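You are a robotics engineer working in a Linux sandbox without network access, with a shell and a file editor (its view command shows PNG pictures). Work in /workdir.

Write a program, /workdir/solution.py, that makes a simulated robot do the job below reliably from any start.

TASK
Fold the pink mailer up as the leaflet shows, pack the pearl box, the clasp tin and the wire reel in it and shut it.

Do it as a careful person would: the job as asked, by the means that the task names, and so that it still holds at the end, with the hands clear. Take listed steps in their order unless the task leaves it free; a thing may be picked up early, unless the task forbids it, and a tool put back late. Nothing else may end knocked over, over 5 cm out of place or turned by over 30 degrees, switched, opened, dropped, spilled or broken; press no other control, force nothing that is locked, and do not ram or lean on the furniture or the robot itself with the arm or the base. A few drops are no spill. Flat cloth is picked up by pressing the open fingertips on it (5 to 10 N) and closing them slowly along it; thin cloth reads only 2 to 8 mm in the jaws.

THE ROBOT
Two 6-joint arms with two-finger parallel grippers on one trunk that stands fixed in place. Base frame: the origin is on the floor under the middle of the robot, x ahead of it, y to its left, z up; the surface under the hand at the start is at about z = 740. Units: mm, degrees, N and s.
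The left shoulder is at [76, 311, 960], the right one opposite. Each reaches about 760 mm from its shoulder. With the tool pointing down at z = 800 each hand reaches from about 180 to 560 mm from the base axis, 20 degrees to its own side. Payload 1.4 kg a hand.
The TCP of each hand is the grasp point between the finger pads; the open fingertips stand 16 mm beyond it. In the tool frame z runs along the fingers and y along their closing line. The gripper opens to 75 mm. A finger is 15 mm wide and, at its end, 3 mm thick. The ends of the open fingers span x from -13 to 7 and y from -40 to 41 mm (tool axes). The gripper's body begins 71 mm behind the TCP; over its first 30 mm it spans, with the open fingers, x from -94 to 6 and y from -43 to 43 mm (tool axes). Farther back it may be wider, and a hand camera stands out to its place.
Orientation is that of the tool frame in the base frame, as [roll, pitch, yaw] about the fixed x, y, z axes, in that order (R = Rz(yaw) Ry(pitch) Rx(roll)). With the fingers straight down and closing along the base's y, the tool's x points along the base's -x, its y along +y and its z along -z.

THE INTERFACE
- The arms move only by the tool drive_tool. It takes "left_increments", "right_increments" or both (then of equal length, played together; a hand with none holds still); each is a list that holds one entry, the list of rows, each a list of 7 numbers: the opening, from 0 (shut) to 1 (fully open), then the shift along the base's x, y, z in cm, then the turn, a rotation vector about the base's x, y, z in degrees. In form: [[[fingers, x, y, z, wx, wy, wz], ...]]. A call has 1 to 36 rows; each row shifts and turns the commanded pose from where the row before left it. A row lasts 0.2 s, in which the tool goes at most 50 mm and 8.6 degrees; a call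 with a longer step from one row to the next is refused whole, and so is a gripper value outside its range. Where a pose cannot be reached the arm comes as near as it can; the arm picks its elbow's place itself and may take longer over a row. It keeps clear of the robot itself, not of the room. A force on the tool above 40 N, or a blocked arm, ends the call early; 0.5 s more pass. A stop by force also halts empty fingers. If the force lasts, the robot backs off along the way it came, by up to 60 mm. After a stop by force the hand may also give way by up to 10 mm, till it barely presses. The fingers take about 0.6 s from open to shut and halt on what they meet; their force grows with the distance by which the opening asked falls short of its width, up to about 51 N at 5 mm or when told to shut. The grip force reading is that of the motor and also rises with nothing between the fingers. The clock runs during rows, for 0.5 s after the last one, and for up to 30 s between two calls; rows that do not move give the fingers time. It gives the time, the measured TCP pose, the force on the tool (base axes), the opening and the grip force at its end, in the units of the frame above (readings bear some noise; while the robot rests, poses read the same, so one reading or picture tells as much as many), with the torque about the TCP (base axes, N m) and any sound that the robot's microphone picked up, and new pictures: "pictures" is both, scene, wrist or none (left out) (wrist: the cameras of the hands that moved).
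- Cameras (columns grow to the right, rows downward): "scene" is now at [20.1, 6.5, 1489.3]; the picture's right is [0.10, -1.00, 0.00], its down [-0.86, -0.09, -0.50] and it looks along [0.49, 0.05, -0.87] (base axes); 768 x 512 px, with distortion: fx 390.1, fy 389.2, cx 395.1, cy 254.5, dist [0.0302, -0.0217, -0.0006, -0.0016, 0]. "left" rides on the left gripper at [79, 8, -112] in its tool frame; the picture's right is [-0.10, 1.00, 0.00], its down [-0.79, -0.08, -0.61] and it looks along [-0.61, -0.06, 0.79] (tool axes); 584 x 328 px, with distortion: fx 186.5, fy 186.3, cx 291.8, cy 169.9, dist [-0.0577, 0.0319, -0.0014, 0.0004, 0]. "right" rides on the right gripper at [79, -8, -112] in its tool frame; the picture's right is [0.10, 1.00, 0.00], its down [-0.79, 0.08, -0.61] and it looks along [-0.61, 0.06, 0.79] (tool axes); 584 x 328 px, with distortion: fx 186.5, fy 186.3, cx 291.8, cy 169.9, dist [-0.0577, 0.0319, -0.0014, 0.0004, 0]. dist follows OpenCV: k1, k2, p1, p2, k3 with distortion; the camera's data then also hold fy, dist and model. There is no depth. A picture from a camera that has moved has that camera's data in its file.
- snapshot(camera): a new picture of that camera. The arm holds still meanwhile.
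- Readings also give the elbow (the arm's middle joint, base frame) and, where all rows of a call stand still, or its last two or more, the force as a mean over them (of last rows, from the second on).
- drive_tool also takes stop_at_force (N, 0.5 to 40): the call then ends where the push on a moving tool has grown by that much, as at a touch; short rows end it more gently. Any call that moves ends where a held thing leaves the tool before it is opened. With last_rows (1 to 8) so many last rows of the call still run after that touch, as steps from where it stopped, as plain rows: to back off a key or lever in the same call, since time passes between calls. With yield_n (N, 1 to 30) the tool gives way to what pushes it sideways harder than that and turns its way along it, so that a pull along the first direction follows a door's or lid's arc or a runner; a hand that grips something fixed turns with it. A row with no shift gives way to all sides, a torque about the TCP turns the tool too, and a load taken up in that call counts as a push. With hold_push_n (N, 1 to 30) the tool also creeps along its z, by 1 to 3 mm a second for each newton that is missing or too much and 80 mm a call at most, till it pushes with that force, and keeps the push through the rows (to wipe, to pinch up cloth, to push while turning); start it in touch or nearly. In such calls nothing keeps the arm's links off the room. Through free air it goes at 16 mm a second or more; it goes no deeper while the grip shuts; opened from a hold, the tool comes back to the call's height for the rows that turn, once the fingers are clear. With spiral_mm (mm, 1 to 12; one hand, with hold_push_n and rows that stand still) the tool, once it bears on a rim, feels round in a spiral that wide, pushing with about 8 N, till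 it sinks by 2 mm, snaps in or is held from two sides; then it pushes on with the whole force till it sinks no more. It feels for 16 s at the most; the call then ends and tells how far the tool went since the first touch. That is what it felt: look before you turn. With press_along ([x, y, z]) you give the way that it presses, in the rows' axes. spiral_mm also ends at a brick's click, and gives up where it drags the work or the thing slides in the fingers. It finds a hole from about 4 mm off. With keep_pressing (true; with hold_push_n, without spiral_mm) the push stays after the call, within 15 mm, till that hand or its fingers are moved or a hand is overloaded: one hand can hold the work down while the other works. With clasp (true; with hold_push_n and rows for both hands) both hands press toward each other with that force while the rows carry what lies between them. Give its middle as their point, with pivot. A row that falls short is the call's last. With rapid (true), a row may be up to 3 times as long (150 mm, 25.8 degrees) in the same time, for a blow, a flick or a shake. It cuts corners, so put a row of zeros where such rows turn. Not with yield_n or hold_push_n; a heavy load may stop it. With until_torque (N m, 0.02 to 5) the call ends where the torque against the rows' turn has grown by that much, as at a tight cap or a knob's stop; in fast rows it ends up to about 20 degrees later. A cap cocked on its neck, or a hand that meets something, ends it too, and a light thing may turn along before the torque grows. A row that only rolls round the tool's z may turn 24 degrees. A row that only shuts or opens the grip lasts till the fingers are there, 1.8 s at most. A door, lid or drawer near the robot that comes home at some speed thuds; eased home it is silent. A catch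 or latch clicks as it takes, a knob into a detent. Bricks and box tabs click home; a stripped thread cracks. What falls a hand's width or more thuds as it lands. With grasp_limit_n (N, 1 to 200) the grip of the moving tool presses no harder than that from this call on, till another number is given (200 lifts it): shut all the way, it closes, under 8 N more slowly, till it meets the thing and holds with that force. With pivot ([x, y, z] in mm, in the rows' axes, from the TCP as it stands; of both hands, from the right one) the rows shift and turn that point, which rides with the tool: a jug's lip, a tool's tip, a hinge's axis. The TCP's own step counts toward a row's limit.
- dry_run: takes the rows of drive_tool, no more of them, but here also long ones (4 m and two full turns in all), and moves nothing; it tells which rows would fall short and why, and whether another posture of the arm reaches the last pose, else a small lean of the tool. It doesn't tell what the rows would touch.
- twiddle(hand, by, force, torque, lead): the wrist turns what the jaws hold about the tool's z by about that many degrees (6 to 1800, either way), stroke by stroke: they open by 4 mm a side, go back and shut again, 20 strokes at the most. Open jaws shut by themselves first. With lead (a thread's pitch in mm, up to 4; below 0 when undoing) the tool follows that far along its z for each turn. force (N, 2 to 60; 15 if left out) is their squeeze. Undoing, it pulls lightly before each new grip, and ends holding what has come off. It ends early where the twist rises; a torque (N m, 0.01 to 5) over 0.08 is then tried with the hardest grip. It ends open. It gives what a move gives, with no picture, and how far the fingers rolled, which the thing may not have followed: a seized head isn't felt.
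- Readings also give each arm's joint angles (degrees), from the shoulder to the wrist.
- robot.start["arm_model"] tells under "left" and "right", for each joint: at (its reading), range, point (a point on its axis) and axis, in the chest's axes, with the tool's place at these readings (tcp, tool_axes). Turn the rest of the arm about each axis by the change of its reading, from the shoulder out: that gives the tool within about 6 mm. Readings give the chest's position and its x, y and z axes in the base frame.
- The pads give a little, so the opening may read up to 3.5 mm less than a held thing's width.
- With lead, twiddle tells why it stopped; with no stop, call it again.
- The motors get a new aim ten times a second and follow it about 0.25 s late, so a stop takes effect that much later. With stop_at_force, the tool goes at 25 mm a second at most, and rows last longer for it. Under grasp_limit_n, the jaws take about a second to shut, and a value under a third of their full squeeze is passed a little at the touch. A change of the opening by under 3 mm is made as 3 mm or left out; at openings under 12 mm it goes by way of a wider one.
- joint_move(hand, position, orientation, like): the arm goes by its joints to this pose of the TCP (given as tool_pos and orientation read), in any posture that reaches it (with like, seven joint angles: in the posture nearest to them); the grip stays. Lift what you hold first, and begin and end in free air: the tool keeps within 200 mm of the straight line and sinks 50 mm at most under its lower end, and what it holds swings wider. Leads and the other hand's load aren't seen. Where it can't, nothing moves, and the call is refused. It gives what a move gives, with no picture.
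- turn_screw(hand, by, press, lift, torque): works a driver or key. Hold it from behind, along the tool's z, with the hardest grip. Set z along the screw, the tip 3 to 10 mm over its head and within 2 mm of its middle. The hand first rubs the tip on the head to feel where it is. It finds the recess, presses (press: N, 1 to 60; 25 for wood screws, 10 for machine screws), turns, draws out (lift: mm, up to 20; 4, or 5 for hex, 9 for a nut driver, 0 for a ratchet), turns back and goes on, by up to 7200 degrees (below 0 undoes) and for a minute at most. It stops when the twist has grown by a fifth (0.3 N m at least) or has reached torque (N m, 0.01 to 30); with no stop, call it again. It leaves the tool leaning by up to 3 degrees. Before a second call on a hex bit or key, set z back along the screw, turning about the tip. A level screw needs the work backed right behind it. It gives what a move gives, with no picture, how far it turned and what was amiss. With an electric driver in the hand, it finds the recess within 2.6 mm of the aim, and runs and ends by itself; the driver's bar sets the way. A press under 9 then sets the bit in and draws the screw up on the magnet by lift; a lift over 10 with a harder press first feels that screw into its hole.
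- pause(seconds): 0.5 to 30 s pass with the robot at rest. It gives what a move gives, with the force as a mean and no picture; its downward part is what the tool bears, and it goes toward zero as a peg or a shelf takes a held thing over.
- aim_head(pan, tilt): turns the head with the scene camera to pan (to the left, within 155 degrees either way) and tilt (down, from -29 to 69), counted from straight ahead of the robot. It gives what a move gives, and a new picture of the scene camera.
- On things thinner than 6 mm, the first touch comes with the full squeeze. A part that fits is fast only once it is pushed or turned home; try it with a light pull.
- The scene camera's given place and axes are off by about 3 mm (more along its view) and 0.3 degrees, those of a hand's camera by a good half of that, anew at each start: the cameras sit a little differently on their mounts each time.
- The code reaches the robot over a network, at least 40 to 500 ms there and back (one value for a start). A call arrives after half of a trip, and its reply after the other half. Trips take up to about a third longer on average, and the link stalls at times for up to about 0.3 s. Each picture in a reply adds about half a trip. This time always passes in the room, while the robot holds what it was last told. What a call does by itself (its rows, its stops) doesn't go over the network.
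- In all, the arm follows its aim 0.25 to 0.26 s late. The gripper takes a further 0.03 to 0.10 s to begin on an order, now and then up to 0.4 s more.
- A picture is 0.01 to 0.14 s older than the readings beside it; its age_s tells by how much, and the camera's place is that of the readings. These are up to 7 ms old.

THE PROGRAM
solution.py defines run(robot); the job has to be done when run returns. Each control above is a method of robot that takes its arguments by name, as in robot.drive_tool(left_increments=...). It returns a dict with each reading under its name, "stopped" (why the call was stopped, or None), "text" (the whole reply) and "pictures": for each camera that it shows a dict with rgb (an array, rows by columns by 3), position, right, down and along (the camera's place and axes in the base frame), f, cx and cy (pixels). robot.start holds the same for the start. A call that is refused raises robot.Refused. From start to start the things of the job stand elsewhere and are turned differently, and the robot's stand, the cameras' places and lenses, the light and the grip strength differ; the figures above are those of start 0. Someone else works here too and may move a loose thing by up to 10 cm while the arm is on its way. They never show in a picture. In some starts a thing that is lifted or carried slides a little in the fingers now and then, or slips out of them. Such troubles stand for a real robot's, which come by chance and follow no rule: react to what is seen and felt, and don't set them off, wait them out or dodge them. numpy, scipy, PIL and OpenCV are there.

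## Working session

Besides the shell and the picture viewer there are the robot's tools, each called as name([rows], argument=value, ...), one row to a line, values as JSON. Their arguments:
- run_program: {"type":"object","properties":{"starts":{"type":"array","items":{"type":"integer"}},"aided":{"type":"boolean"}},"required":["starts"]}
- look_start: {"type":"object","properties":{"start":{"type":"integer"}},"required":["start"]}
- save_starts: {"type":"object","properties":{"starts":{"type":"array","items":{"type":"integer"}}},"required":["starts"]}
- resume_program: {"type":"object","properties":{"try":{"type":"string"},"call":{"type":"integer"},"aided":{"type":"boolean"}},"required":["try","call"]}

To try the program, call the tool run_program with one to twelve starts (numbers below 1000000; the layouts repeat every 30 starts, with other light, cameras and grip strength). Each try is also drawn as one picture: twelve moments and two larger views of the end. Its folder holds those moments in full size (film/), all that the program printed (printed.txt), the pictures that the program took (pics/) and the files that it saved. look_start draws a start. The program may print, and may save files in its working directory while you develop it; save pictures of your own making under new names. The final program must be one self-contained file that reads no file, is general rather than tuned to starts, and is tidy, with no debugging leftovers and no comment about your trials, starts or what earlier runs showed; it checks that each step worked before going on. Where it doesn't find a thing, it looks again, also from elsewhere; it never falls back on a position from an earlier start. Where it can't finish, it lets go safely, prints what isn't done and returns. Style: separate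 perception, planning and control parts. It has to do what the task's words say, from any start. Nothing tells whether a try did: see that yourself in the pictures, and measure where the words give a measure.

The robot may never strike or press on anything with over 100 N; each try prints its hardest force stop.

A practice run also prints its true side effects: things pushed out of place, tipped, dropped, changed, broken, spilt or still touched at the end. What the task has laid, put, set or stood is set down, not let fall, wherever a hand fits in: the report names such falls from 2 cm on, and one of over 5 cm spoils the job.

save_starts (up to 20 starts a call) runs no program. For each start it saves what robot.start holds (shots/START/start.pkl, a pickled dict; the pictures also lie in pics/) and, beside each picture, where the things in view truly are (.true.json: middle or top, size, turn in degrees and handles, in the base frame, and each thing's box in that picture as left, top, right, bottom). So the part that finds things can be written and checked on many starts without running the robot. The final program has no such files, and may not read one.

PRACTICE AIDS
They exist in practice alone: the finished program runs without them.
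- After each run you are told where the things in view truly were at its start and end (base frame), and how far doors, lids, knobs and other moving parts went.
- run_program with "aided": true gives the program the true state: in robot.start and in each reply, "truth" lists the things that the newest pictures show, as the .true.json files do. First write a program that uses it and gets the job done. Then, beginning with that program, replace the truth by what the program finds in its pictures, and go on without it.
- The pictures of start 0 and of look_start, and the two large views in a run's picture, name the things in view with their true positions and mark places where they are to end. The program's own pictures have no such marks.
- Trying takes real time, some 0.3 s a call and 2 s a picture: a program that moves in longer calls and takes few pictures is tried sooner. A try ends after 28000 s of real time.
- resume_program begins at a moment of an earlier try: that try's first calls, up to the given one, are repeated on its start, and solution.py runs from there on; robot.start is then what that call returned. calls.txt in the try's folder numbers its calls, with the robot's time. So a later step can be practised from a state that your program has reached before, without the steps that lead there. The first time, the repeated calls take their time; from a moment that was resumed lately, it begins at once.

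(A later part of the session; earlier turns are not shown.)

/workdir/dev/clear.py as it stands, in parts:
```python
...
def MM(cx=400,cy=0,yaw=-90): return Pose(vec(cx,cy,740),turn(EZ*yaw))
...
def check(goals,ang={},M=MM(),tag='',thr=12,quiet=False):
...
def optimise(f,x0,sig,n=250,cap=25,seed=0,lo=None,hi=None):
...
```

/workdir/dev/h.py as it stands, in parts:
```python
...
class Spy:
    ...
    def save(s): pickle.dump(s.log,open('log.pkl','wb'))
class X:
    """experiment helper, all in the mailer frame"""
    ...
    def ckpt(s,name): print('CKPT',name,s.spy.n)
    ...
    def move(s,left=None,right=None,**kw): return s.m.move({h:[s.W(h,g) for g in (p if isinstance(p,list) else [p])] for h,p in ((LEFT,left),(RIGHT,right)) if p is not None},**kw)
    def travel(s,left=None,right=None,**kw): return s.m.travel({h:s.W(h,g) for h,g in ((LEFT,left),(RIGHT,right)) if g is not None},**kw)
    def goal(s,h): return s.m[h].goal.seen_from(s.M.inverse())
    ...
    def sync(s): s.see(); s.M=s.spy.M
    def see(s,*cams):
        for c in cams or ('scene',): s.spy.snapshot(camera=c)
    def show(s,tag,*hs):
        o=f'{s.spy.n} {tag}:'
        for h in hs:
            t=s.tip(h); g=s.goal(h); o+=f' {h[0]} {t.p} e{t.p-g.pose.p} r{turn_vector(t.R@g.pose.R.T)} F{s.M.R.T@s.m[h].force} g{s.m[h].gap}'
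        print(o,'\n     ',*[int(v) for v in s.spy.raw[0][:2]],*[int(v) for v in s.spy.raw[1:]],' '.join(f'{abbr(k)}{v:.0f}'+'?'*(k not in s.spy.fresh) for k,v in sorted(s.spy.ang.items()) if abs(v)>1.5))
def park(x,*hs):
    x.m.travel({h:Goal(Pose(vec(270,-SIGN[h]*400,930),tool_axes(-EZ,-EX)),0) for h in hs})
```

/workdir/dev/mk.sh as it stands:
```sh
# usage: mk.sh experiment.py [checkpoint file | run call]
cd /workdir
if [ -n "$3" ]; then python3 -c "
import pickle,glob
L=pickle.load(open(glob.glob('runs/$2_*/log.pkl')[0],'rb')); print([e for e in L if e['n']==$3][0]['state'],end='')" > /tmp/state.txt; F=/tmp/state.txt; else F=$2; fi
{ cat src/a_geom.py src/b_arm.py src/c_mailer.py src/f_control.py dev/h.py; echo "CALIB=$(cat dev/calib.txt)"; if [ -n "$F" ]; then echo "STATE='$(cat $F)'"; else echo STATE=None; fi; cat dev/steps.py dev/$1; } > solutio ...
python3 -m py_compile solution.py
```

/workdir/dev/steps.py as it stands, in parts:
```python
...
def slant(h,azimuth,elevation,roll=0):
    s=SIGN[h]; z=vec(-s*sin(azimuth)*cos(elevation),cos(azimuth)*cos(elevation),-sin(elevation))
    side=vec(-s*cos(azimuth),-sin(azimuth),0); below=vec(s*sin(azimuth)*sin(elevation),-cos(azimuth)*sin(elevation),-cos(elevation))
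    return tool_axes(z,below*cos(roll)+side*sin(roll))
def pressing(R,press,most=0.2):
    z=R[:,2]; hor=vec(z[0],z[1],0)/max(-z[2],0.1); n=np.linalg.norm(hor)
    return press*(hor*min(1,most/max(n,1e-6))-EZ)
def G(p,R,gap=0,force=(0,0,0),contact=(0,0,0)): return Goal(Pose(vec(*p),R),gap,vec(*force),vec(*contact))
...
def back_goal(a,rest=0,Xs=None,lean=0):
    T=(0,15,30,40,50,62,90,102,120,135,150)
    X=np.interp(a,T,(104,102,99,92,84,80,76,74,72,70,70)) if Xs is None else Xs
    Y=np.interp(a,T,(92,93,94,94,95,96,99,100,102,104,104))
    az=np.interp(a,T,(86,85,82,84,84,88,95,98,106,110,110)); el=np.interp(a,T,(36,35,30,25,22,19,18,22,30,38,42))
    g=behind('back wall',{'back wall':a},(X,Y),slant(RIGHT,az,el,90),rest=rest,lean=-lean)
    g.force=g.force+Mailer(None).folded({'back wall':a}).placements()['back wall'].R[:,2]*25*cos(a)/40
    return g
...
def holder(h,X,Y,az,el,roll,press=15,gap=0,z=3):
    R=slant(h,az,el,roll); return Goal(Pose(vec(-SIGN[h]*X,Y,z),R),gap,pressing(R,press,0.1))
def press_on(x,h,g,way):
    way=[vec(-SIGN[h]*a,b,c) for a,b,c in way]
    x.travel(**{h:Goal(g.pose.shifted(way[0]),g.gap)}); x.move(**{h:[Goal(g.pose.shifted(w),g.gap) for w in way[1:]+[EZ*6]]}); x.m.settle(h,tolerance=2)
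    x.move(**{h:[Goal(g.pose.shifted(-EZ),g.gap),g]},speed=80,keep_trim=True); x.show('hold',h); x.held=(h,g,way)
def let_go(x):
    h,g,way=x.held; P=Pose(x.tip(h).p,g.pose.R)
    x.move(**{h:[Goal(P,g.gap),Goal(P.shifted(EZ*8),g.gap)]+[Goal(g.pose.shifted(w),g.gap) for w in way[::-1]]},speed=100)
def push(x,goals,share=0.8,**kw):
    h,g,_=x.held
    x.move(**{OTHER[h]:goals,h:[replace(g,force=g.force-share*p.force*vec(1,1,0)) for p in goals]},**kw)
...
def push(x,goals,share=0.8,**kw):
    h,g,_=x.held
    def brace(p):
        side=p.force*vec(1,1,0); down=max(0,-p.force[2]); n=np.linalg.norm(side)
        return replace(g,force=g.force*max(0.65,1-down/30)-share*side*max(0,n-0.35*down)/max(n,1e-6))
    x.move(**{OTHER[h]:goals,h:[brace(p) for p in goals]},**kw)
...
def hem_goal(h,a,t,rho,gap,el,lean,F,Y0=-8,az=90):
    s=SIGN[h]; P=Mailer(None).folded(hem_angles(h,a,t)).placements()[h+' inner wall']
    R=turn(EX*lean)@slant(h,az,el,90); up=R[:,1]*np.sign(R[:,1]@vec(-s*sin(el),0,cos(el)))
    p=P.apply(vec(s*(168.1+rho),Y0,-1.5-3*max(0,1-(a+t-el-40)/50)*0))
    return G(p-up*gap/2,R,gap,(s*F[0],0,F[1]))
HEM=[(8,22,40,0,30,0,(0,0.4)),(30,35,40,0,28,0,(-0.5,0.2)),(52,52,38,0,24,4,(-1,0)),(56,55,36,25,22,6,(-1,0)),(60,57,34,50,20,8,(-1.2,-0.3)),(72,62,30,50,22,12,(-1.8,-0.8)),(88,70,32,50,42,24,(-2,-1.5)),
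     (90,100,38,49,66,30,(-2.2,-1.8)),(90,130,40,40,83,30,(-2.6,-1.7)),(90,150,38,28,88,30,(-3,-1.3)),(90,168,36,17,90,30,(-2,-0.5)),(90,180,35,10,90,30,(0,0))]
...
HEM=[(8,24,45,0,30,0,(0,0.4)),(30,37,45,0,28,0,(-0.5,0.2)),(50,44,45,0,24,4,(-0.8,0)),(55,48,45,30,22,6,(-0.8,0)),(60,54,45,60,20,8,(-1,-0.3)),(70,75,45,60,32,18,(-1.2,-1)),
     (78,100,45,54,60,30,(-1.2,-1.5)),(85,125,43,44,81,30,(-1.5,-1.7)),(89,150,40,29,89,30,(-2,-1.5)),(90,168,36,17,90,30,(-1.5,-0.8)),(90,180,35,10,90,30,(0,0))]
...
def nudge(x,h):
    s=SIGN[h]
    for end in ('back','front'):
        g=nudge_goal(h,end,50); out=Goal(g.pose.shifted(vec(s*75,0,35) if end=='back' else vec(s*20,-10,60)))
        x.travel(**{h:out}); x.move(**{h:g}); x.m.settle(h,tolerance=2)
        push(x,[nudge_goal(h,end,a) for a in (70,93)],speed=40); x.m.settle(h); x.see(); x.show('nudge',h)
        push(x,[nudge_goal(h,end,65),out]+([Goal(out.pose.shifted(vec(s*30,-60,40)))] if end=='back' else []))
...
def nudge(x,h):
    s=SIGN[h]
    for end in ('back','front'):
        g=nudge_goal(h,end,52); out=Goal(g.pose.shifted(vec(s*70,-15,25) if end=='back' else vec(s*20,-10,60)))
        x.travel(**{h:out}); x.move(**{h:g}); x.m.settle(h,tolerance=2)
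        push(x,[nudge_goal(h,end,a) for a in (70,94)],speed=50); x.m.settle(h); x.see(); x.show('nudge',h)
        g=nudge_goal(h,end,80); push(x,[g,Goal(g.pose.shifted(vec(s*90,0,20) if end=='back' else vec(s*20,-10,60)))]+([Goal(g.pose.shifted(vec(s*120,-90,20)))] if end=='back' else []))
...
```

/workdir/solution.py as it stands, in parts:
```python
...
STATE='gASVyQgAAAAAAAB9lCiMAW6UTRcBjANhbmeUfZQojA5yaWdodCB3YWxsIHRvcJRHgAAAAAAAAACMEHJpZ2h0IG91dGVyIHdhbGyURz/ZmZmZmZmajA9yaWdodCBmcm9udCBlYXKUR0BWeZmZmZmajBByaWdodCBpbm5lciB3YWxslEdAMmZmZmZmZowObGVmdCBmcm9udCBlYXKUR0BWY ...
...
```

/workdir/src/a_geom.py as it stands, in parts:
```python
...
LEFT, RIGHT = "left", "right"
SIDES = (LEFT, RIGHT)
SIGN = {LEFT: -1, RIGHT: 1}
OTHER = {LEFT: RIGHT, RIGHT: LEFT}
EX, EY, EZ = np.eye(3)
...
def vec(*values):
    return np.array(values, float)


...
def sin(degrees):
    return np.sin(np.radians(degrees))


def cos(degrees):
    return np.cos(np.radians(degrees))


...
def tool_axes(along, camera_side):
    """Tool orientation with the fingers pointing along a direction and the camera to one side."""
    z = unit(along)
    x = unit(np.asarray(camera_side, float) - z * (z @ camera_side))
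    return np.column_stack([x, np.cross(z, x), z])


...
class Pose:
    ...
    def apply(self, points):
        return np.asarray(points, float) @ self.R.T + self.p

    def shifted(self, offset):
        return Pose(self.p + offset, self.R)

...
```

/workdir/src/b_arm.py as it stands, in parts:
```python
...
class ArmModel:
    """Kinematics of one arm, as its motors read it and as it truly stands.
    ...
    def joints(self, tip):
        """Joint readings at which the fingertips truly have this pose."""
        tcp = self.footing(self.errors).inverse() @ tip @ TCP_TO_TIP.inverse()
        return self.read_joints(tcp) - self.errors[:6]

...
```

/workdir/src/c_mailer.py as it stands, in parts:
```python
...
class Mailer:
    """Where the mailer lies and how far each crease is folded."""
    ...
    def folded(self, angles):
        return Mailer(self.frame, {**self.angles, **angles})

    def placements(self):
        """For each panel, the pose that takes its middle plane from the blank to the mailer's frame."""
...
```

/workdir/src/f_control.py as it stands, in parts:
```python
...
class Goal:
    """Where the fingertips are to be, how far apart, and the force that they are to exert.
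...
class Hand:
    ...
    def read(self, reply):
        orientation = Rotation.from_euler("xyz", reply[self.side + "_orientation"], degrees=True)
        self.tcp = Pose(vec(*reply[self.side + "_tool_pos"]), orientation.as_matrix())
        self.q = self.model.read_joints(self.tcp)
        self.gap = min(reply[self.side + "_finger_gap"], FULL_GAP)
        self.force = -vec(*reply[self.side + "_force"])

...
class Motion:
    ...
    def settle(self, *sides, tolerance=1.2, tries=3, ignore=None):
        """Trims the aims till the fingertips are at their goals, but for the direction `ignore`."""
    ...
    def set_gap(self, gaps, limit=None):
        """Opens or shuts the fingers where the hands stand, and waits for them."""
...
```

resume_program(try="054_start8", call=279, aided=true)

```text
start 8: the program ran to its end; ended at 540 s after 21 calls; force stops 0; side effects: none; picture: runs/055_start8/film.png
truly, at the start (base frame, mm): pink mailer middle [394.0, -21.0, 741.0], turned -88.0 degrees; pearl box middle [666.0, 266.0, 748.0], turned 91.0 degrees; pink mailer inside top [398.0, -21.0, 743.0], turned -88.0 degrees; clasp tin middle [423.0, 296.0, 748.0], turned 148.0 degrees; wire reel middle [491.0, -398.0, 748.0], turned 29.0 degrees; pink mailer right wall top middle [400.0, -186.0, 741.0], turned to 0.0 degrees (shut 90.0, open 0.0); pink mailer right outer wall middle [399.0, -151.0, 741.0], turned to -0.0 degrees (shut 90.0, open 0.0); pink mailer right front ear middle [312.0, -144.0, 741.0], turned to -0.0 degrees (shut 90.0, open 0.0); pink mailer right inner wall middle [402.0, -220.0, 741.0], turned to 0.0 degrees (shut 90.0, open 0.0); pink mailer left front ear middle [303.0, 95.0, 741.0], turned to -0.0 degrees (shut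 90.0, open 0.0); pink mailer left outer wall middle [389.0, 109.0, 741.0], turned to -0.0 degrees (shut 90.0, open 0.0); pink mailer left wall top middle [387.0, 144.0, 741.0], turned to 0.0 degrees (shut 90.0, open 0.0); pink mailer right back ear middle [485.0, -138.0, 741.0], turned to 0.0 degrees (shut 90.0, open 0.0); pink mailer left inner wall middle [386.0, 178.0, 741.0], turned to 0.0 degrees (shut 90.0, open 0.0); pink mailer front wall middle [306.0, -25.0, 741.0], turned to 0.0 degrees (shut 90.0, open 0.0); pink mailer left back ear middle [476.0, 102.0, 741.0], turned to 0.0 degrees (shut 90.0, open 0.0)
truly, at the end (base frame, mm): pink mailer middle [438.0, -5.0, 741.0], turned -86.0 degrees; pearl box middle [666.0, 266.0, 748.0], turned 91.0 degrees; pink mailer inside top [442.0, -4.0, 743.0], turned -86.0 degrees; clasp tin middle [424.0, 268.0, 748.0], turned 147.0 degrees; wire reel middle [491.0, -398.0, 748.0], turned 29.0 degrees; pink mailer right inner wall middle [452.0, -202.0, 752.0], turned to 18.2 degrees (shut 90.0, open 0.0); pink mailer right wall top middle [449.0, -169.0, 742.0], turned to -0.0 degrees (shut 90.0, open 0.0); pink mailer right front ear middle [412.0, -101.0, 772.0], turned to 89.8 degrees (shut 90.0, open 0.0); pink mailer left lid wing middle [492.0, 109.0, 860.0], turned to 1.4 degrees (shut 90.0, open 0.0); pink mailer left wall top middle [432.0, 90.0, 805.0], turned to 80.9 degrees (shut 90.0, open 0.0); pink mailer left front ear middle [400.0, 88.0, 772.0], turned to 89.5 degrees (shut 90.0, open 0.0); pink mailer right outer wall middle [447.0, -134.0, 742.0], turned to 0.4 degrees (shut 90.0, open 0.0); pink mailer right lid wing middle [499.0, -110.0, 860.0], turned to 20.7 degrees (shut 90.0, open 0.0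); pink mailer left outer wall middle [432.0, 94.0, 773.0], turned to 89.6 degrees (shut 90.0, open 0.0); pink mailer left inner wall middle [432.0, 87.0, 775.0], turned to 98.4 degrees (shut 90.0, open 0.0); pink mailer left back ear middle [465.0, 93.0, 773.0], turned to 89.5 degrees (shut 90.0, open 0.0)
truly, parts that move: pink mailer right wall top turns from 90 (shut) to 0 (open) degrees: 0 at the start, 0 to 0.2 on the way, -0 at the end; pink mailer right outer wall turns from 90 (shut) to 0 (open) degrees: -0 at the start, -0 to 0.4 on the way, 0.4 at the end; pink mailer right front ear turns from 90 (shut) to 0 (open) degrees: -0 at the start, -0 to 90 on the way, 89.8 at the end; pink mailer right inner wall turns from 90 (shut) to 0 (open) degrees: 0 at the start, 0 to 18.4 on the way, 18.2 at the end; pink mailer left front ear turns from 90 (shut) to 0 (open) degrees: -0 at the start, -0 to 90.1 on the way, 89.5 at the end; pink mailer left outer wall turns from 90 (shut) to 0 (open) degrees: -0 at the start, -0 to 90.4 on the way, 89.6 at the end; pink mailer left wall top turns from 90 (shut) to 0 (open) degrees: 0 at the start, 0 to 96.3 on the way, 80.9 at the end; pink mailer right back ear turns from 90 (shut) to 0 (open) degrees: 0 at the start, 0 to 89.9 on the way, 89.7 at the end
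281 out: l [-93.7 -42.4  81. ] e[1.1 0.6 0.9] r[ 0.2 -0.2  0. ] F[-1.1 -1.3 -0.1] g30.6 
      438 -5 -86 0 BW85 FW87 LBE90 LFE90 LIW103 LOW90 LWT77 RBE90 RFE90 RIW18? RLW21?
   ! 287 heard: click, click
288 press 5: l [-93.8  -5.3  67.4] e[ 0.2 -0.3  1.4] r[-0.2 -0.2  0.1] F[ 1.3  1.5 -6.3] g0.0 
      438 -5 -86 0 BW87 FW88 LBE90 LFE90 LIW99 LOW90 LWT80 RBE90 RFE90 RIW18? RLW21?
290 press 10: l [-93.9  -4.8  67.6] e[0.1 0.2 1.6] r[-0.1 -0.3 -0. ] F[ -1.   -0.5 -11.1] g0.0 
      438 -5 -86 0 BW87 FW88 LBE90 LFE90 LIW99 LOW90 LWT80 RBE90 RFE90 RIW18? RLW21?
292 press 15: l [-92.7  -4.6  67.9] e[1.3 0.4 1.9] r[-0.1 -0.7 -0.1] F[  0.4  -0.4 -14.4] g0.0 
      438 -5 -86 0 BW88 FW88 LBE90 LFE90 LIW99 LOW90 LWT81 RBE90 RFE90 RIW18? RLW21?
294 press 20: l [-91.7  -4.7  68. ] e[2.3 0.3 2. ] r[-0.3 -0.8 -0.1] F[  0.9   0.3 -19.1] g0.0 
      438 -5 -86 0 BW88 FW88 LBE90 LFE90 LIW98 LOW90 LWT81 RBE90 RFE90 RIW18? RLW21?
296 off: l [-92.9  -2.8 111.4] e[1.1 2.2 1.4] r[-0.1 -0.5 -0.1] F[0.6 1.9 1. ] g0.0 
      438 -5 -86 0 BW88 FW88 LBE90 LFE90 LIW98 LOW90 LWT81 RBE90 RFE90 RIW18? RLW21?
300 end: 
      438 -5 -86 0 BW88 FW88 LBE90 LFE90 LIW98 LOW90 LWT81 RBE90? RFE90 RIW18 RLW21
```

```bash
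cd /workdir; cat >> dev/steps.py <<'EOF'
def wing_point(h,b,r=40,along=62,lift=5,bw=87,lid=0):
    P=Mailer(None).folded({'back wall':bw,'lid':lid,h+' lid wing':b}).placements()[h+' lid wing']
    return P.apply(vec(SIGN[h]*(87+r),119.5+along,lift)),P.R[:,2]
def flatten(x,h):
    R=slant(h,35,40,0); g=lambda b: G(wing_point(h,b)[0],R)
    x.travel(**{h:Goal(g(45).pose.shifted(-R[:,2]*50))}); x.move(**{h:[g(45),g(15),g(-18)]},speed=60); x.m.settle(h,tolerance=2); x.see(); x.show('flat',h)
    x.move(**{h:[g(20),Goal(g(20).pose.shifted(-R[:,2]*70))]})
def side(x,h,trace=True,fix=True):
    press_on(x,OTHER[h],holder(OTHER[h],-58,-9,14,62,12),[(-10,-30,110),(0,-5,50)]); s=SIGN[h]; R=slant(h,78,30,90)
    if fix: nudge(x,h)
    else: flatten(x,h)
    x.travel(**{h:G((s*255,-8,70),R)}); x.move(**{h:G((s*245,-8,8),R)}); x.m.settle(h)
    x.move(**{h:G((s*217,-8,8),R)},speed=40,keep_trim=True)
    push(x,[hem_goal(h,*w,az=np.interp(w[4],(30,70),(78,90))) for w in HEM]+[hem_goal(h,90,166,48,22,90,30,(-1,-2))],speed=50); x.see(); x.show('166',h)
    g=hem_goal(h,90,180,45,10,90,30,(0,0)); push(x,[replace(g,gap=20)],speed=50)
    x.m.set_gap({h:0},limit=200); x.see(); x.show('pinch',h)
    x.m.set_gap({h:30}); x.move(**{h:Goal(g.pose.shifted(-g.pose.R[:,2]*70),30)})
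    R=slant(h,40,70,0)
    x.move(**{h:[G((s*94,-5,85),R),G((s*94,-5,71),R)]}); x.m.settle(h,tolerance=2)
    x.move(**{h:[G((s*94,-5,66),R),Goal(Pose(vec(s*94,-5,66),R),0,pressing(R,14,0.1))]},speed=50,keep_trim=True)
    x.move(**{h:[G((s*94,-5,68),R),G((s*94,-5,110),R)]}); x.see(); x.show('off',h)
    park(x,h); let_go(x)
EOF
cat > dev/e28.py <<'EOF'
def run(robot):
    x=X(robot,8,STATE)
    try:
        x.sync(); side(x,RIGHT,fix=False); park(x,LEFT,RIGHT); x.sync(); x.show('end'); x.ckpt('sides')
    finally: x.spy.save()
EOF
sh dev/mk.sh e28.py 055 299
```

```text
(no output)
```

resume_program(try="055_start8", call=299, aided=true)

```text
start 8: the program ran to its end; ended at 604 s after 33 calls; force stops 0; side effects: none; picture: runs/056_start8/film.png
truly, at the start (base frame, mm): pink mailer middle [394.0, -21.0, 741.0], turned -88.0 degrees; pearl box middle [666.0, 266.0, 748.0], turned 91.0 degrees; pink mailer inside top [398.0, -21.0, 743.0], turned -88.0 degrees; clasp tin middle [423.0, 296.0, 748.0], turned 148.0 degrees; wire reel middle [491.0, -398.0, 748.0], turned 29.0 degrees; pink mailer right wall top middle [400.0, -186.0, 741.0], turned to 0.0 degrees (shut 90.0, open 0.0); pink mailer right outer wall middle [399.0, -151.0, 741.0], turned to -0.0 degrees (shut 90.0, open 0.0); pink mailer right front ear middle [312.0, -144.0, 741.0], turned to -0.0 degrees (shut 90.0, open 0.0); pink mailer right inner wall middle [402.0, -220.0, 741.0], turned to 0.0 degrees (shut 90.0, open 0.0); pink mailer left front ear middle [303.0, 95.0, 741.0], turned to -0.0 degrees (shut 90.0, open 0.0); pink mailer left outer wall middle [389.0, 109.0, 741.0], turned to -0.0 degrees (shut 90.0, open 0.0); pink mailer left wall top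 middle [387.0, 144.0, 741.0], turned to 0.0 degrees (shut 90.0, open 0.0); pink mailer right back ear middle [485.0, -138.0, 741.0], turned to 0.0 degrees (shut 90.0, open 0.0); pink mailer left inner wall middle [386.0, 178.0, 741.0], turned to 0.0 degrees (shut 90.0, open 0.0); pink mailer front wall middle [306.0, -25.0, 741.0], turned to 0.0 degrees (shut 90.0, open 0.0); pink mailer left back ear middle [476.0, 102.0, 741.0], turned to 0.0 degrees (shut 90.0, open 0.0)
truly, at the end (base frame, mm): pink mailer middle [439.0, -4.0, 741.0], turned -86.0 degrees; pearl box middle [666.0, 266.0, 748.0], turned 91.0 degrees; pink mailer inside top [443.0, -3.0, 743.0], turned -86.0 degrees; clasp tin middle [424.0, 268.0, 748.0], turned 147.0 degrees; wire reel middle [491.0, -398.0, 748.0], turned 29.0 degrees; pink mailer right front ear middle [413.0, -101.0, 772.0], turned to 89.5 degrees (shut 90.0, open 0.0); pink mailer left wall top middle [433.0, 91.0, 805.0], turned to 80.9 degrees (shut 90.0, open 0.0); pink mailer left lid wing middle [494.0, 110.0, 860.0], turned to 1.3 degrees (shut 90.0, open 0.0); pink mailer right wall top middle [445.0, -99.0, 806.0], turned to 69.5 degrees (shut 90.0, open 0.0); pink mailer left front ear middle [401.0, 89.0, 772.0], turned to 89.5 degrees (shut 90.0, open 0.0); pink mailer left outer wall middle [433.0, 95.0, 773.0], turned to 89.6 degrees (shut 90.0, open 0.0); pink mailer right lid wing middle [510.0, -109.0, 860.0], turned to -2.7 degrees (shut 90.0, open 0.0); pink mailer right outer wall middle [446.0, -102.0, 773.0], turned to 89.8 degrees (shut 90.0, open 0.0); pink mailer left inner wall middle [433.0, 88.0, 775.0], turned to 98.4 degrees (shut 90.0, open 0.0); pink mailer right inner wall middle [445.0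, -95.0, 776.0], turned to 108.8 degrees (shut 90.0, open 0.0); pink mailer right back ear middle [478.0, -96.0, 773.0], turned to 89.5 degrees (shut 90.0, open 0.0)
truly, parts that move: pink mailer right wall top turns from 90 (shut) to 0 (open) degrees: 0 at the start, 0 to 99 on the way, 69.5 at the end; pink mailer right outer wall turns from 90 (shut) to 0 (open) degrees: -0 at the start, -0 to 90.2 on the way, 89.8 at the end; pink mailer right front ear turns from 90 (shut) to 0 (open) degrees: -0 at the start, -0 to 90 on the way, 89.5 at the end; pink mailer right inner wall turns from 90 (shut) to 0 (open) degrees: 0 at the start, 0 to 110.4 on the way, 108.8 at the end; pink mailer left front ear turns from 90 (shut) to 0 (open) degrees: -0 at the start, -0 to 90 on the way, 89.5 at the end; pink mailer left outer wall turns from 90 (shut) to 0 (open) degrees: -0 at the start, -0 to 90.4 on the way, 89.6 at the end; pink mailer left wall top turns from 90 (shut) to 0 (open) degrees: 0 at the start, 0 to 80.9 on the way, 80.9 at the end; pink mailer right back ear turns from 90 (shut) to 0 (open) degrees: 0 at the start, 0 to 90 on the way, 89.5 at the end
306 hold: l [-59.  -10.3   5.1] e[-1.  -1.3  2.1] r[-0.3 -0.1 -0. ] F[ -0.5   1.5 -15.8] g0.0 
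      438 -4 -86 0 BW88 FW88 LBE90 LFE90 LIW98 LOW90 LWT81 RBE90 RFE90 RIW18? RLW21?
312 flat: r [126.7  71.9 125.6] e[ 0.2  1.3 -0.3] r[-0.1 -0.2  0. ] F[0.3 0.3 0. ] g0.0 
      438 -4 -86 0 BW88 FW88 LBE90 LFE90 LIW98 LOW90 LWT81 lid-5 RBE90 RFE90? RIW18? RLW-15
319 166: r [82.4 -5.5 21.2] e[-6.9  2.5  2.1] r[0.5 1.1 0.5] F[ 0.1 -0.2 -1.7] g32.1 
      438 -4 -86 0 BW88 FW88 LBE90 LFE90 LIW98 LOW90 LWT81 RBE90 RFE90 RIW57 RLW-3? ROW90 RWT99
322 pinch: r [94.3 -4.3 22.6] e[-0.5  3.7  3.1] r[ 0.7  0.2 -0.1] F[ 2.1 -2.7 -0.2] g8.4 
      439 -4 -86 0 BW88 FW88 LBE90 LFE90 LIW98 LOW90 LWT81 RBE90 RFE90 RIW110 RLW-3? ROW90 RWT70
328 off: r [ 94.4  -4.9 113.2] e[0.4 0.1 3.2] r[0.4 0.2 0.4] F[-1.3  1.3  0.5] g0.0 
      439 -4 -86 0 BW88 FW88 LBE90 LFE90 LIW98 LOW90 LWT81 RBE90? RFE90? RIW109 RLW-3 ROW90 RWT69
332 end: 
      439 -4 -86 0 BW88 FW88 LBE90 LFE90 LIW98 LOW90 LWT81 RBE90? RFE90 RIW109 RLW-3 ROW90 RWT70
CKPT sides 332
```

```bash
cd /workdir; cat > dev/e28.py <<'EOF'
def run(robot):
    x=X(robot,8,STATE); h=RIGHT
    try:
        g=x.goal(h)
        for lim,f in ((8,0),(8,8),(8,15)):
            x.move(right=Goal(g.pose,0,-EZ*f),speed=60,keep_trim=True,rest=2,grasp_limit_n=lim); x.see(); x.show(f'lim {lim} f {f}',h)
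        x.move(right=Goal(g.pose,0)); x.m.set_gap({h:30}); x.see(); x.show('open',h)
    finally: x.spy.save()
EOF
sh dev/mk.sh e28.py 056 321
```

```text
(no output)
```

resume_program(try="056_start8", call=321, aided=true)

```text
start 8: the program ran to its end; ended at 592 s after 9 calls; force stops 0; side effects: mailer is still touched; picture: runs/057_start8/film.png
truly, at the start (base frame, mm): pink mailer middle [394.0, -21.0, 741.0], turned -88.0 degrees; pearl box middle [666.0, 266.0, 748.0], turned 91.0 degrees; pink mailer inside top [398.0, -21.0, 743.0], turned -88.0 degrees; clasp tin middle [423.0, 296.0, 748.0], turned 148.0 degrees; wire reel middle [491.0, -398.0, 748.0], turned 29.0 degrees; pink mailer right wall top middle [400.0, -186.0, 741.0], turned to 0.0 degrees (shut 90.0, open 0.0); pink mailer right outer wall middle [399.0, -151.0, 741.0], turned to -0.0 degrees (shut 90.0, open 0.0); pink mailer right front ear middle [312.0, -144.0, 741.0], turned to -0.0 degrees (shut 90.0, open 0.0); pink mailer right inner wall middle [402.0, -220.0, 741.0], turned to 0.0 degrees (shut 90.0, open 0.0); pink mailer left front ear middle [303.0, 95.0, 741.0], turned to -0.0 degrees (shut 90.0, open 0.0); pink mailer left outer wall middle [389.0, 109.0, 741.0], turned to -0.0 degrees (shut 90.0, open 0.0); pink mailer left wall top middle [387.0, 144.0, 741.0], turned to 0.0 degrees (shut 90.0, open 0.0); pink mailer right back ear middle [485.0, -138.0, 741.0], turned to 0.0 degrees (shut 90.0, open 0.0); pink mailer left inner wall middle [386.0, 178.0, 741.0], turned to 0.0 degrees (shut 90.0, open 0.0); pink mailer front wall middle [306.0, -25.0, 741.0], turned to 0.0 degrees (shut 90.0, open 0.0); pink mailer left back ear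 middle [476.0, 102.0, 741.0], turned to 0.0 degrees (shut 90.0, open 0.0)
truly, at the end (base frame, mm): pink mailer middle [439.0, -4.0, 741.0], turned -86.0 degrees; pearl box middle [666.0, 266.0, 748.0], turned 91.0 degrees; pink mailer inside top [443.0, -3.0, 743.0], turned -86.0 degrees; clasp tin middle [424.0, 268.0, 748.0], turned 147.0 degrees; wire reel middle [491.0, -398.0, 748.0], turned 29.0 degrees; pink mailer right inner wall middle [445.0, -95.0, 775.0], turned to 101.3 degrees (shut 90.0, open 0.0); pink mailer right outer wall middle [445.0, -102.0, 773.0], turned to 89.7 degrees (shut 90.0, open 0.0); pink mailer right front ear middle [413.0, -101.0, 772.0], turned to 89.5 degrees (shut 90.0, open 0.0); pink mailer right wall top middle [445.0, -99.0, 805.0], turned to 77.9 degrees (shut 90.0, open 0.0); pink mailer left inner wall middle [433.0, 88.0, 775.0], turned to 98.4 degrees (shut 90.0, open 0.0); pink mailer left outer wall middle [432.0, 95.0, 773.0], turned to 89.6 degrees (shut 90.0, open 0.0); pink mailer right back ear middle [478.0, -96.0, 773.0], turned to 89.5 degrees (shut 90.0, open 0.0); pink mailer left wall top middle [433.0, 91.0, 805.0], turned to 80.9 degrees (shut 90.0, open 0.0); pink mailer front wall middle [382.0, -8.0, 773.0], turned to 88.1 degrees (shut 90.0, open 0.0); pink mailer back wall middle [497.0, 0.0, 773.0], turned to 87.9 degrees (shut 90.0, open 0.0); pink mailer right lid wing middle [509.0, -109.0, 860.0], turned to -2.7 degrees (shut 90.0, open 0.0)
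truly, parts that move: pink mailer right wall top turns from 90 (shut) to 0 (open) degrees: 0 at the start, 0 to 99 on the way, 77.9 at the end; pink mailer right outer wall turns from 90 (shut) to 0 (open) degrees: -0 at the start, -0 to 90.2 on the way, 89.7 at the end; pink mailer right front ear turns from 90 (shut) to 0 (open) degrees: -0 at the start, -0 to 90 on the way, 89.5 at the end; pink mailer right inner wall turns from 90 (shut) to 0 (open) degrees: 0 at the start, 0 to 110.4 on the way, 101.3 at the end; pink mailer left front ear turns from 90 (shut) to 0 (open) degrees: -0 at the start, -0 to -0 on the way, -0 at the end; pink mailer left outer wall turns from 90 (shut) to 0 (open) degrees: -0 at the start, -0 to 89.6 on the way, 89.6 at the end; pink mailer left wall top turns from 90 (shut) to 0 (open) degrees: 0 at the start, 0 to 80.9 on the way, 80.9 at the end; pink mailer right back ear turns from 90 (shut) to 0 (open) degrees: 0 at the start, 0 to 90 on the way, 89.5 at the end
323 lim 8 f 0: r [93.9 -4.6 22.4] e[-0.9  3.4  2.9] r[0.7 0.2 0. ] F[ 0.7  0.5 -1.2] g9.0 
      439 -4 -86 0 BW88 FW88 LBE90? LFE90? LIW98 LOW90 LWT81 RBE90 RFE90 RIW110 RLW-3 ROW90 RWT70
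325 lim 8 f 8: r [92.3 -4.5 21.8] e[-2.5  3.5  2.3] r[1.  0.5 0.2] F[ 0.7 -2.3 -8.1] g9.2 
      439 -4 -86 0 BW88 FW88 LBE90? LFE90? LIW98 LOW90 LWT81 RBE90 RFE90 RIW106 RLW-3 ROW90 RWT74
327 lim 8 f 15: r [92.2 -5.3 20.6] e[-2.6  2.7  1.1] r[0.8 0.6 0.4] F[  1.   -2.  -11.1] g9.2 
      439 -4 -86 0 BW88 FW88 LBE90? LFE90? LIW98 LOW90 LWT81 RBE90 RFE90 RIW103 RLW-3 ROW90 RWT78
330 open: r [93.1 -4.8 22. ] e[-1.7  3.2  2.5] r[1.  0.  0.3] F[ 1.  -0.1 -0.7] g30.1 
      439 -4 -86 0 BW88 FW88 LBE90? LFE90? LIW98 LOW90 LWT81 RBE90 RFE90 RIW101 RLW-3 ROW90 RWT78
```

```bash
cd /workdir; cat >> dev/steps.py <<'EOF'
TRAY={'back wall':88,'front wall':88,**{f'{h} {n}':v for h in SIDES for n,v in (('back ear',90),('front ear',90),('outer wall',90),('wall top',81),('inner wall',98))}}
def lid_angles(lid,wing=88,tuck=0): return {**TRAY,'lid':lid,'tuck':tuck,'left lid wing':wing,'right lid wing':wing}
def wing_goal(h,b,lid,phi=58,d=22,a=66,gap=0,back=0,down=0):
    s=SIGN[h]; P=Mailer(None).folded(lid_angles(lid,b)).placements()[h+' lid wing']
    T=P@Pose(vec(s*(87+d),119.5+a,0),tool_axes(-vec(s*cos(phi),sin(phi),0),vec(s*sin(phi),-cos(phi),0)))
    return Goal(T.shifted(-T.R[:,2]*back),gap,-EZ*down)
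EOF
cat > dev/t.py <<'EOF'
exec(open('/workdir/dev/clear.py').read())
for cx in (440,410):
  M=MM(cx,0,-90)
  for phi in (50,62,72):
    print('cx',cx,'phi',phi)
    for b,lid,gap,back in ((0,0,30,50),(0,0,0,0),(50,0,0,0),(96,0,0,0),(96,30,0,0),(92,50,14,0),(92,45,14,50)):
        check({h:wing_goal(h,b,lid,phi,gap=gap,back=back) for h in SIDES},{k:v for k,v in lid_angles(lid,b).items()},M,f'{b} {lid}',thr=-50) if False else None
        o=check({h:wing_goal(h,b,lid,phi,gap=gap,back=back) for h in SIDES},lid_angles(lid,b),M,quiet=True)
        print('  ',b,lid,ArmModel(RIGHT).joints(M@wing_goal(RIGHT,b,lid,phi,back=back).pose),[(round(a),n) for a,n in o if 'wing' not in n and not n.startswith('l.')][:4])
EOF
python3 dev/t.py
```

```text
cx 440 phi 50
   0 0 [ 10.  41.  64.  68.  50. -77.] [(25, 'r.joint'), (167, 'r.wx'), (167, 'r.camx'), (204, 'r.cam-table')]
   0 0 [ 14.  43.  70.  57.  51. -72.] [(19, 'r.finger-lid'), (21, 'r.finger-tuck'), (34, 'r.body-tuck'), (36, 'r.joint')]
   50 0 [ 22.  23. 105.  16.  78. -14.] [(19, 'r.finger-lid'), (20, 'r.finger-tuck'), (31, 'r.body-tuck'), (61, 'r.motor-tuck')]
   96 0 [ 33.  26.  98.  24. 113.  32.] [(-4, 'j5-j5'), (14, 'r.finger-tuck'), (18, 'r.finger-lid'), (20, 'r.body-tuck')]
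   96 30 [ 43.  21. 137. -37. 133.  25.] [(14, 'r.finger-tuck'), (14, 'j5-j5'), (18, 'r.finger-lid'), (20, 'r.body-tuck')]
   92 50 [ 48.  46. 146. -99. 139.   4.] [(-6, 'r.joint'), (4, 'r.wrist-plate'), (4, 'r.cam-table'), (14, 'r.fore-plate')]
   92 45 [ 55.  34. 154. -85. 145.  12.] [(4, 'r.wrist-plate'), (8, 'r.joint'), (19, 'r.wx'), (21, 'r.motor-plate')]
cx 440 phi 62
   0 0 [ 15.  45.  53.  75.  63. -73.] [(18, 'r.joint'), (40, 'r.finger-tuck'), (49, 'r.finger-lid'), (66, 'r.body-tuck')]
   0 0 [ 18.  46.  62.  65.  63. -69.] [(-9, 'r.finger-tuck'), (10, 'r.finger-lid'), (16, 'r.body-tuck'), (28, 'r.joint')]
   50 0 [ 23.  31.  87.  36.  82. -15.] [(7, 'r.finger-tuck'), (10, 'r.finger-lid'), (14, 'r.body-tuck'), (44, 'r.motor-tuck')]
   96 0 [ 30.  34.  82.  42. 105.  33.] [(-4, 'r.finger-tuck'), (3, 'j5-j5'), (5, 'r.body-tuck'), (9, 'r.finger-lid')]
   96 30 [ 40.  18. 127. -13. 124.  31.] [(-4, 'r.finger-tuck'), (5, 'r.body-tuck'), (8, 'j5-j5'), (9, 'r.finger-lid')]
   92 50 [ 46.  31. 145. -66. 135.  16.] [(-4, 'r.finger-tuck'), (7, 'r.body-tuck'), (9, 'r.finger-lid'), (27, 'r.joint')]
   92 45 [ 51.  16. 149. -45. 138.  24.] [(25, 'j5-j5'), (28, 'r.finger-tuck'), (30, 'r.wx'), (31, 'r.joint')]
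cx 440 phi 72
   0 0 [ 20.  51.  40.  84.  72. -69.] [(9, 'r.joint'), (27, 'r.finger-tuck'), (41, 'r.finger-lid'), (53, 'r.body-tuck')]
   0 0 [ 22.  50.  53.  72.  73. -67.] [(-12, 'r.finger-tuck'), (4, 'r.finger-lid'), (4, 'r.body-tuck'), (21, 'r.joint')]
   50 0 [ 24.  41.  69.  54.  84. -15.] [(-13, 'r.finger-tuck'), (2, 'r.body-tuck'), (4, 'r.finger-lid'), (32, 'r.motor-tuck')]
   96 0 [28. 43. 66. 58. 99. 32.] [(-24, 'r.finger-tuck'), (-8, 'r.body-tuck'), (5, 'r.finger-lid'), (12, 'j5-j5')]
   96 30 [ 37.  19. 118.   4. 117.  34.] [(-24, 'r.finger-tuck'), (-8, 'r.body-tuck'), (5, 'r.finger-lid'), (10, 'j5-j5')]
   92 50 [ 43.  22. 140. -41. 129.  23.] [(-23, 'r.finger-tuck'), (-5, 'r.body-tuck'), (4, 'r.finger-lid'), (27, 'r.motor-tuck')]
   92 45 [ 47.   9. 141. -20. 131.  30.] [(12, 'r.finger-tuck'), (13, 'j5-j5'), (38, 'r.finger-lid'), (38, 'r.camx')]
cx 410 phi 50
   0 0 [ 11.  34.  77.  63.  50. -76.] [(30, 'r.joint'), (152, 'r.wx'), (152, 'r.camx'), (204, 'r.cam-table')]
   0 0 [ 15.  36.  82.  52.  51. -71.] [(19, 'r.finger-lid'), (21, 'r.finger-tuck'), (34, 'r.body-tuck'), (41, 'r.joint')]
   50 0 [ 24.  17. 113.  13.  79. -12.] [(19, 'r.finger-lid'), (20, 'r.finger-tuck'), (31, 'r.body-tuck'), (61, 'r.motor-tuck')]
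   96 0 [ 35.  22. 105.  23. 114.  35.] [(-10, 'j5-j5'), (14, 'r.finger-tuck'), (18, 'r.finger-lid'), (20, 'r.body-tuck')]
   96 30 [ 47.  18. 141. -36. 136.  28.] [(7, 'j5-j5'), (14, 'r.finger-tuck'), (18, 'r.finger-lid'), (20, 'r.body-tuck')]
   92 50 [  53.   46.  150. -103.  144.    4.] [(-10, 'r.joint'), (0, 'r.fore-plate'), (0, 'r.wrist-plate'), (4, 'r.cam-table')]
   92 45 [ 60.  32. 157. -85. 151.  14.] [(0, 'r.motor-plate'), (0, 'r.wrist-plate'), (4, 'r.wx'), (8, 'r.joint')]
cx 410 phi 62
   0 0 [ 17.  36.  68.  69.  63. -71.] [(24, 'r.joint'), (40, 'r.finger-tuck'), (49, 'r.finger-lid'), (66, 'r.body-tuck')]
   0 0 [ 19.  38.  75.  59.  63. -68.] [(-9, 'r.finger-tuck'), (10, 'r.finger-lid'), (16, 'r.body-tuck'), (34, 'r.joint')]
   50 0 [ 25.  25.  96.  33.  82. -13.] [(7, 'r.finger-tuck'), (10, 'r.finger-lid'), (14, 'r.body-tuck'), (44, 'r.motor-tuck')]
   96 0 [ 32.  29.  91.  40. 106.  35.] [(-4, 'r.finger-tuck'), (-1, 'j5-j5'), (5, 'r.body-tuck'), (9, 'r.finger-lid')]
   96 30 [ 43.  14. 133. -12. 127.  34.] [(-4, 'r.finger-tuck'), (1, 'j5-j5'), (5, 'r.body-tuck'), (9, 'r.finger-lid')]
   92 50 [ 50.  28. 150. -67. 139.  18.] [(-4, 'r.finger-tuck'), (7, 'r.body-tuck'), (9, 'r.finger-lid'), (26, 'r.joint')]
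   92 45 [ 56.  12. 153. -42. 143.  28.] [(14, 'j5-j5'), (15, 'r.wx'), (23, 'r.camx'), (27, 'r.joint')]
cx 410 phi 72
   0 0 [ 21.  41.  59.  76.  73. -68.] [(17, 'r.joint'), (27, 'r.finger-tuck'), (41, 'r.finger-lid'), (53, 'r.body-tuck')]
   0 0 [ 23.  42.  68.  65.  73. -66.] [(-12, 'r.finger-tuck'), (4, 'r.finger-lid'), (4, 'r.body-tuck'), (28, 'r.joint')]
   50 0 [ 26.  34.  81.  49.  85. -13.] [(-13, 'r.finger-tuck'), (2, 'r.body-tuck'), (4, 'r.finger-lid'), (32, 'r.motor-tuck')]
   96 0 [29. 36. 77. 53. 99. 34.] [(-24, 'r.finger-tuck'), (-8, 'r.body-tuck'), (5, 'r.finger-lid'), (8, 'j5-j5')]
   96 30 [ 40.  15. 124.   4. 119.  36.] [(-24, 'r.finger-tuck'), (-8, 'r.body-tuck'), (3, 'j5-j5'), (5, 'r.finger-lid')]
   92 50 [ 47.  19. 145. -41. 133.  26.] [(-23, 'r.finger-tuck'), (-5, 'r.body-tuck'), (4, 'r.finger-lid'), (25, 'j5-j5')]
   92 45 [ 52.   5. 145. -18. 134.  34.] [(3, 'j5-j5'), (12, 'r.finger-tuck'), (23, 'r.camx'), (27, 'r.wx')]
```

```bash
cd /workdir; cat > dev/t.py <<'EOF'
exec(open('/workdir/dev/clear.py').read())
M=MM(440,0,-90)
def f(pl,pr,dl,dr,al,ar):
    out=[]
    for b,lid,gap,back in ((0,0,0,0),(91,0,0,0),(91,25,0,0),(90,46,14,0),(88,42,14,45)):
        o=check({LEFT:wing_goal(LEFT,b,lid,pl,dl,al,gap=gap,back=back),RIGHT:wing_goal(RIGHT,b,lid,pr,dr,ar,gap=gap,back=back)},lid_angles(lid,b),M,quiet=True)
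        out.append([(a,f'{n}@{b},{lid}') for a,n in o if 'finger' not in n or 'wing' not in n])
    return out
optimise(f,(52,62,28,30,66,66),(4,4,2,2,5,5),n=90,lo=(40,40,20,20,50,50),hi=(75,75,33,33,80,80))
optimise(f,(56,56,30,30,66,66),(0,0,2,2,5,5),n=20,lo=(40,40,20,20,50,50),hi=(75,75,33,33,80,80))
EOF
time python3 dev/t.py
```

```text
[54, 54, 30, 30, 78, 73] [(16, 'r.joint@90,46'), (16, 'j5-j5@91,0'), (16, 'l.joint@90,46'), (18, 'r.finger-tuck@90,46'), (18, 'r.finger-tuck@91,25'), (18, 'r.finger-tuck@91,0')]
[56, 56, 32, 30, 72, 76] [(15, 'r.finger-tuck@91,25'), (15, 'r.finger-tuck@91,0'), (15, 'r.finger-tuck@90,46'), (15, 'j5-j5@91,0'), (16, 'l.finger-tuck@90,46'), (16, 'l.finger-tuck@91,25')]
real	0m18.615s
user	0m17.354s
sys	0m0.079s
```

```bash
cd /workdir; cat >> dev/steps.py <<'EOF'
def seat(x,h):
    s=SIGN[h]; g=x.goal(h); x.move(**{h:Goal(g.pose.shifted(-g.pose.R[:,2]*70),30)})
    R=slant(h,40,70,0)
    x.move(**{h:[G((s*94,-5,85),R),G((s*94,-5,71),R)]}); x.m.settle(h,tolerance=2)
    x.move(**{h:[G((s*94,-5,66),R),Goal(Pose(vec(s*94,-5,66),R),0,pressing(R,14,0.1))]},speed=50,keep_trim=True)
    x.move(**{h:[G((s*94,-5,68),R),G((s*94,-5,110),R)]}); x.see(); x.show('off',h)
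def wings(x,lid0=0,trace=True,top=92,low=47):
    def both(b,lid,**k): return {h:wing_goal(h,b,lid,56,30,74,**k) for h in SIDES}
    def path(L): return {h:[p[h] for p in L] for h in SIDES}
    x.travel(**both(0,lid0,gap=36,back=70)); x.move(**both(0,lid0,gap=36)); x.m.settle(*SIDES)
    x.m.set_gap({h:0 for h in SIDES},limit=200); x.see(); x.show('grip',*SIDES)
    x.move(**path([both(b,0,down=1) for b in np.linspace(0,top,7)[1:]]),speed=70); x.m.settle(*SIDES,tolerance=1.5); x.see(); x.show('in',*SIDES)
    for seq in ((10,20),(30,40,low)):
        x.move(**path([both(90,a,down=2) for a in seq]),speed=50); x.see(); x.show(f'lid {seq[-1]}',*SIDES)
    x.spy.pause(seconds=3)
    x.move(**both(88,low,gap=14),rest=2); x.see(); x.show('open',*SIDES)
    x.move(**both(86,low,gap=14,back=45),speed=60); x.see(); x.show('out',*SIDES)
EOF
cat > dev/e28.py <<'EOF'
def run(robot):
    x=X(robot,8,STATE); h=RIGHT
    try:
        seat(x,h); park(x,h); let_go(x); park(x,LEFT); x.sync(); x.ckpt('tray')
        wings(x); x.ckpt('wings')
    finally: x.spy.save()
EOF
sh dev/mk.sh e28.py 057 329
```

```text
(no output)
```

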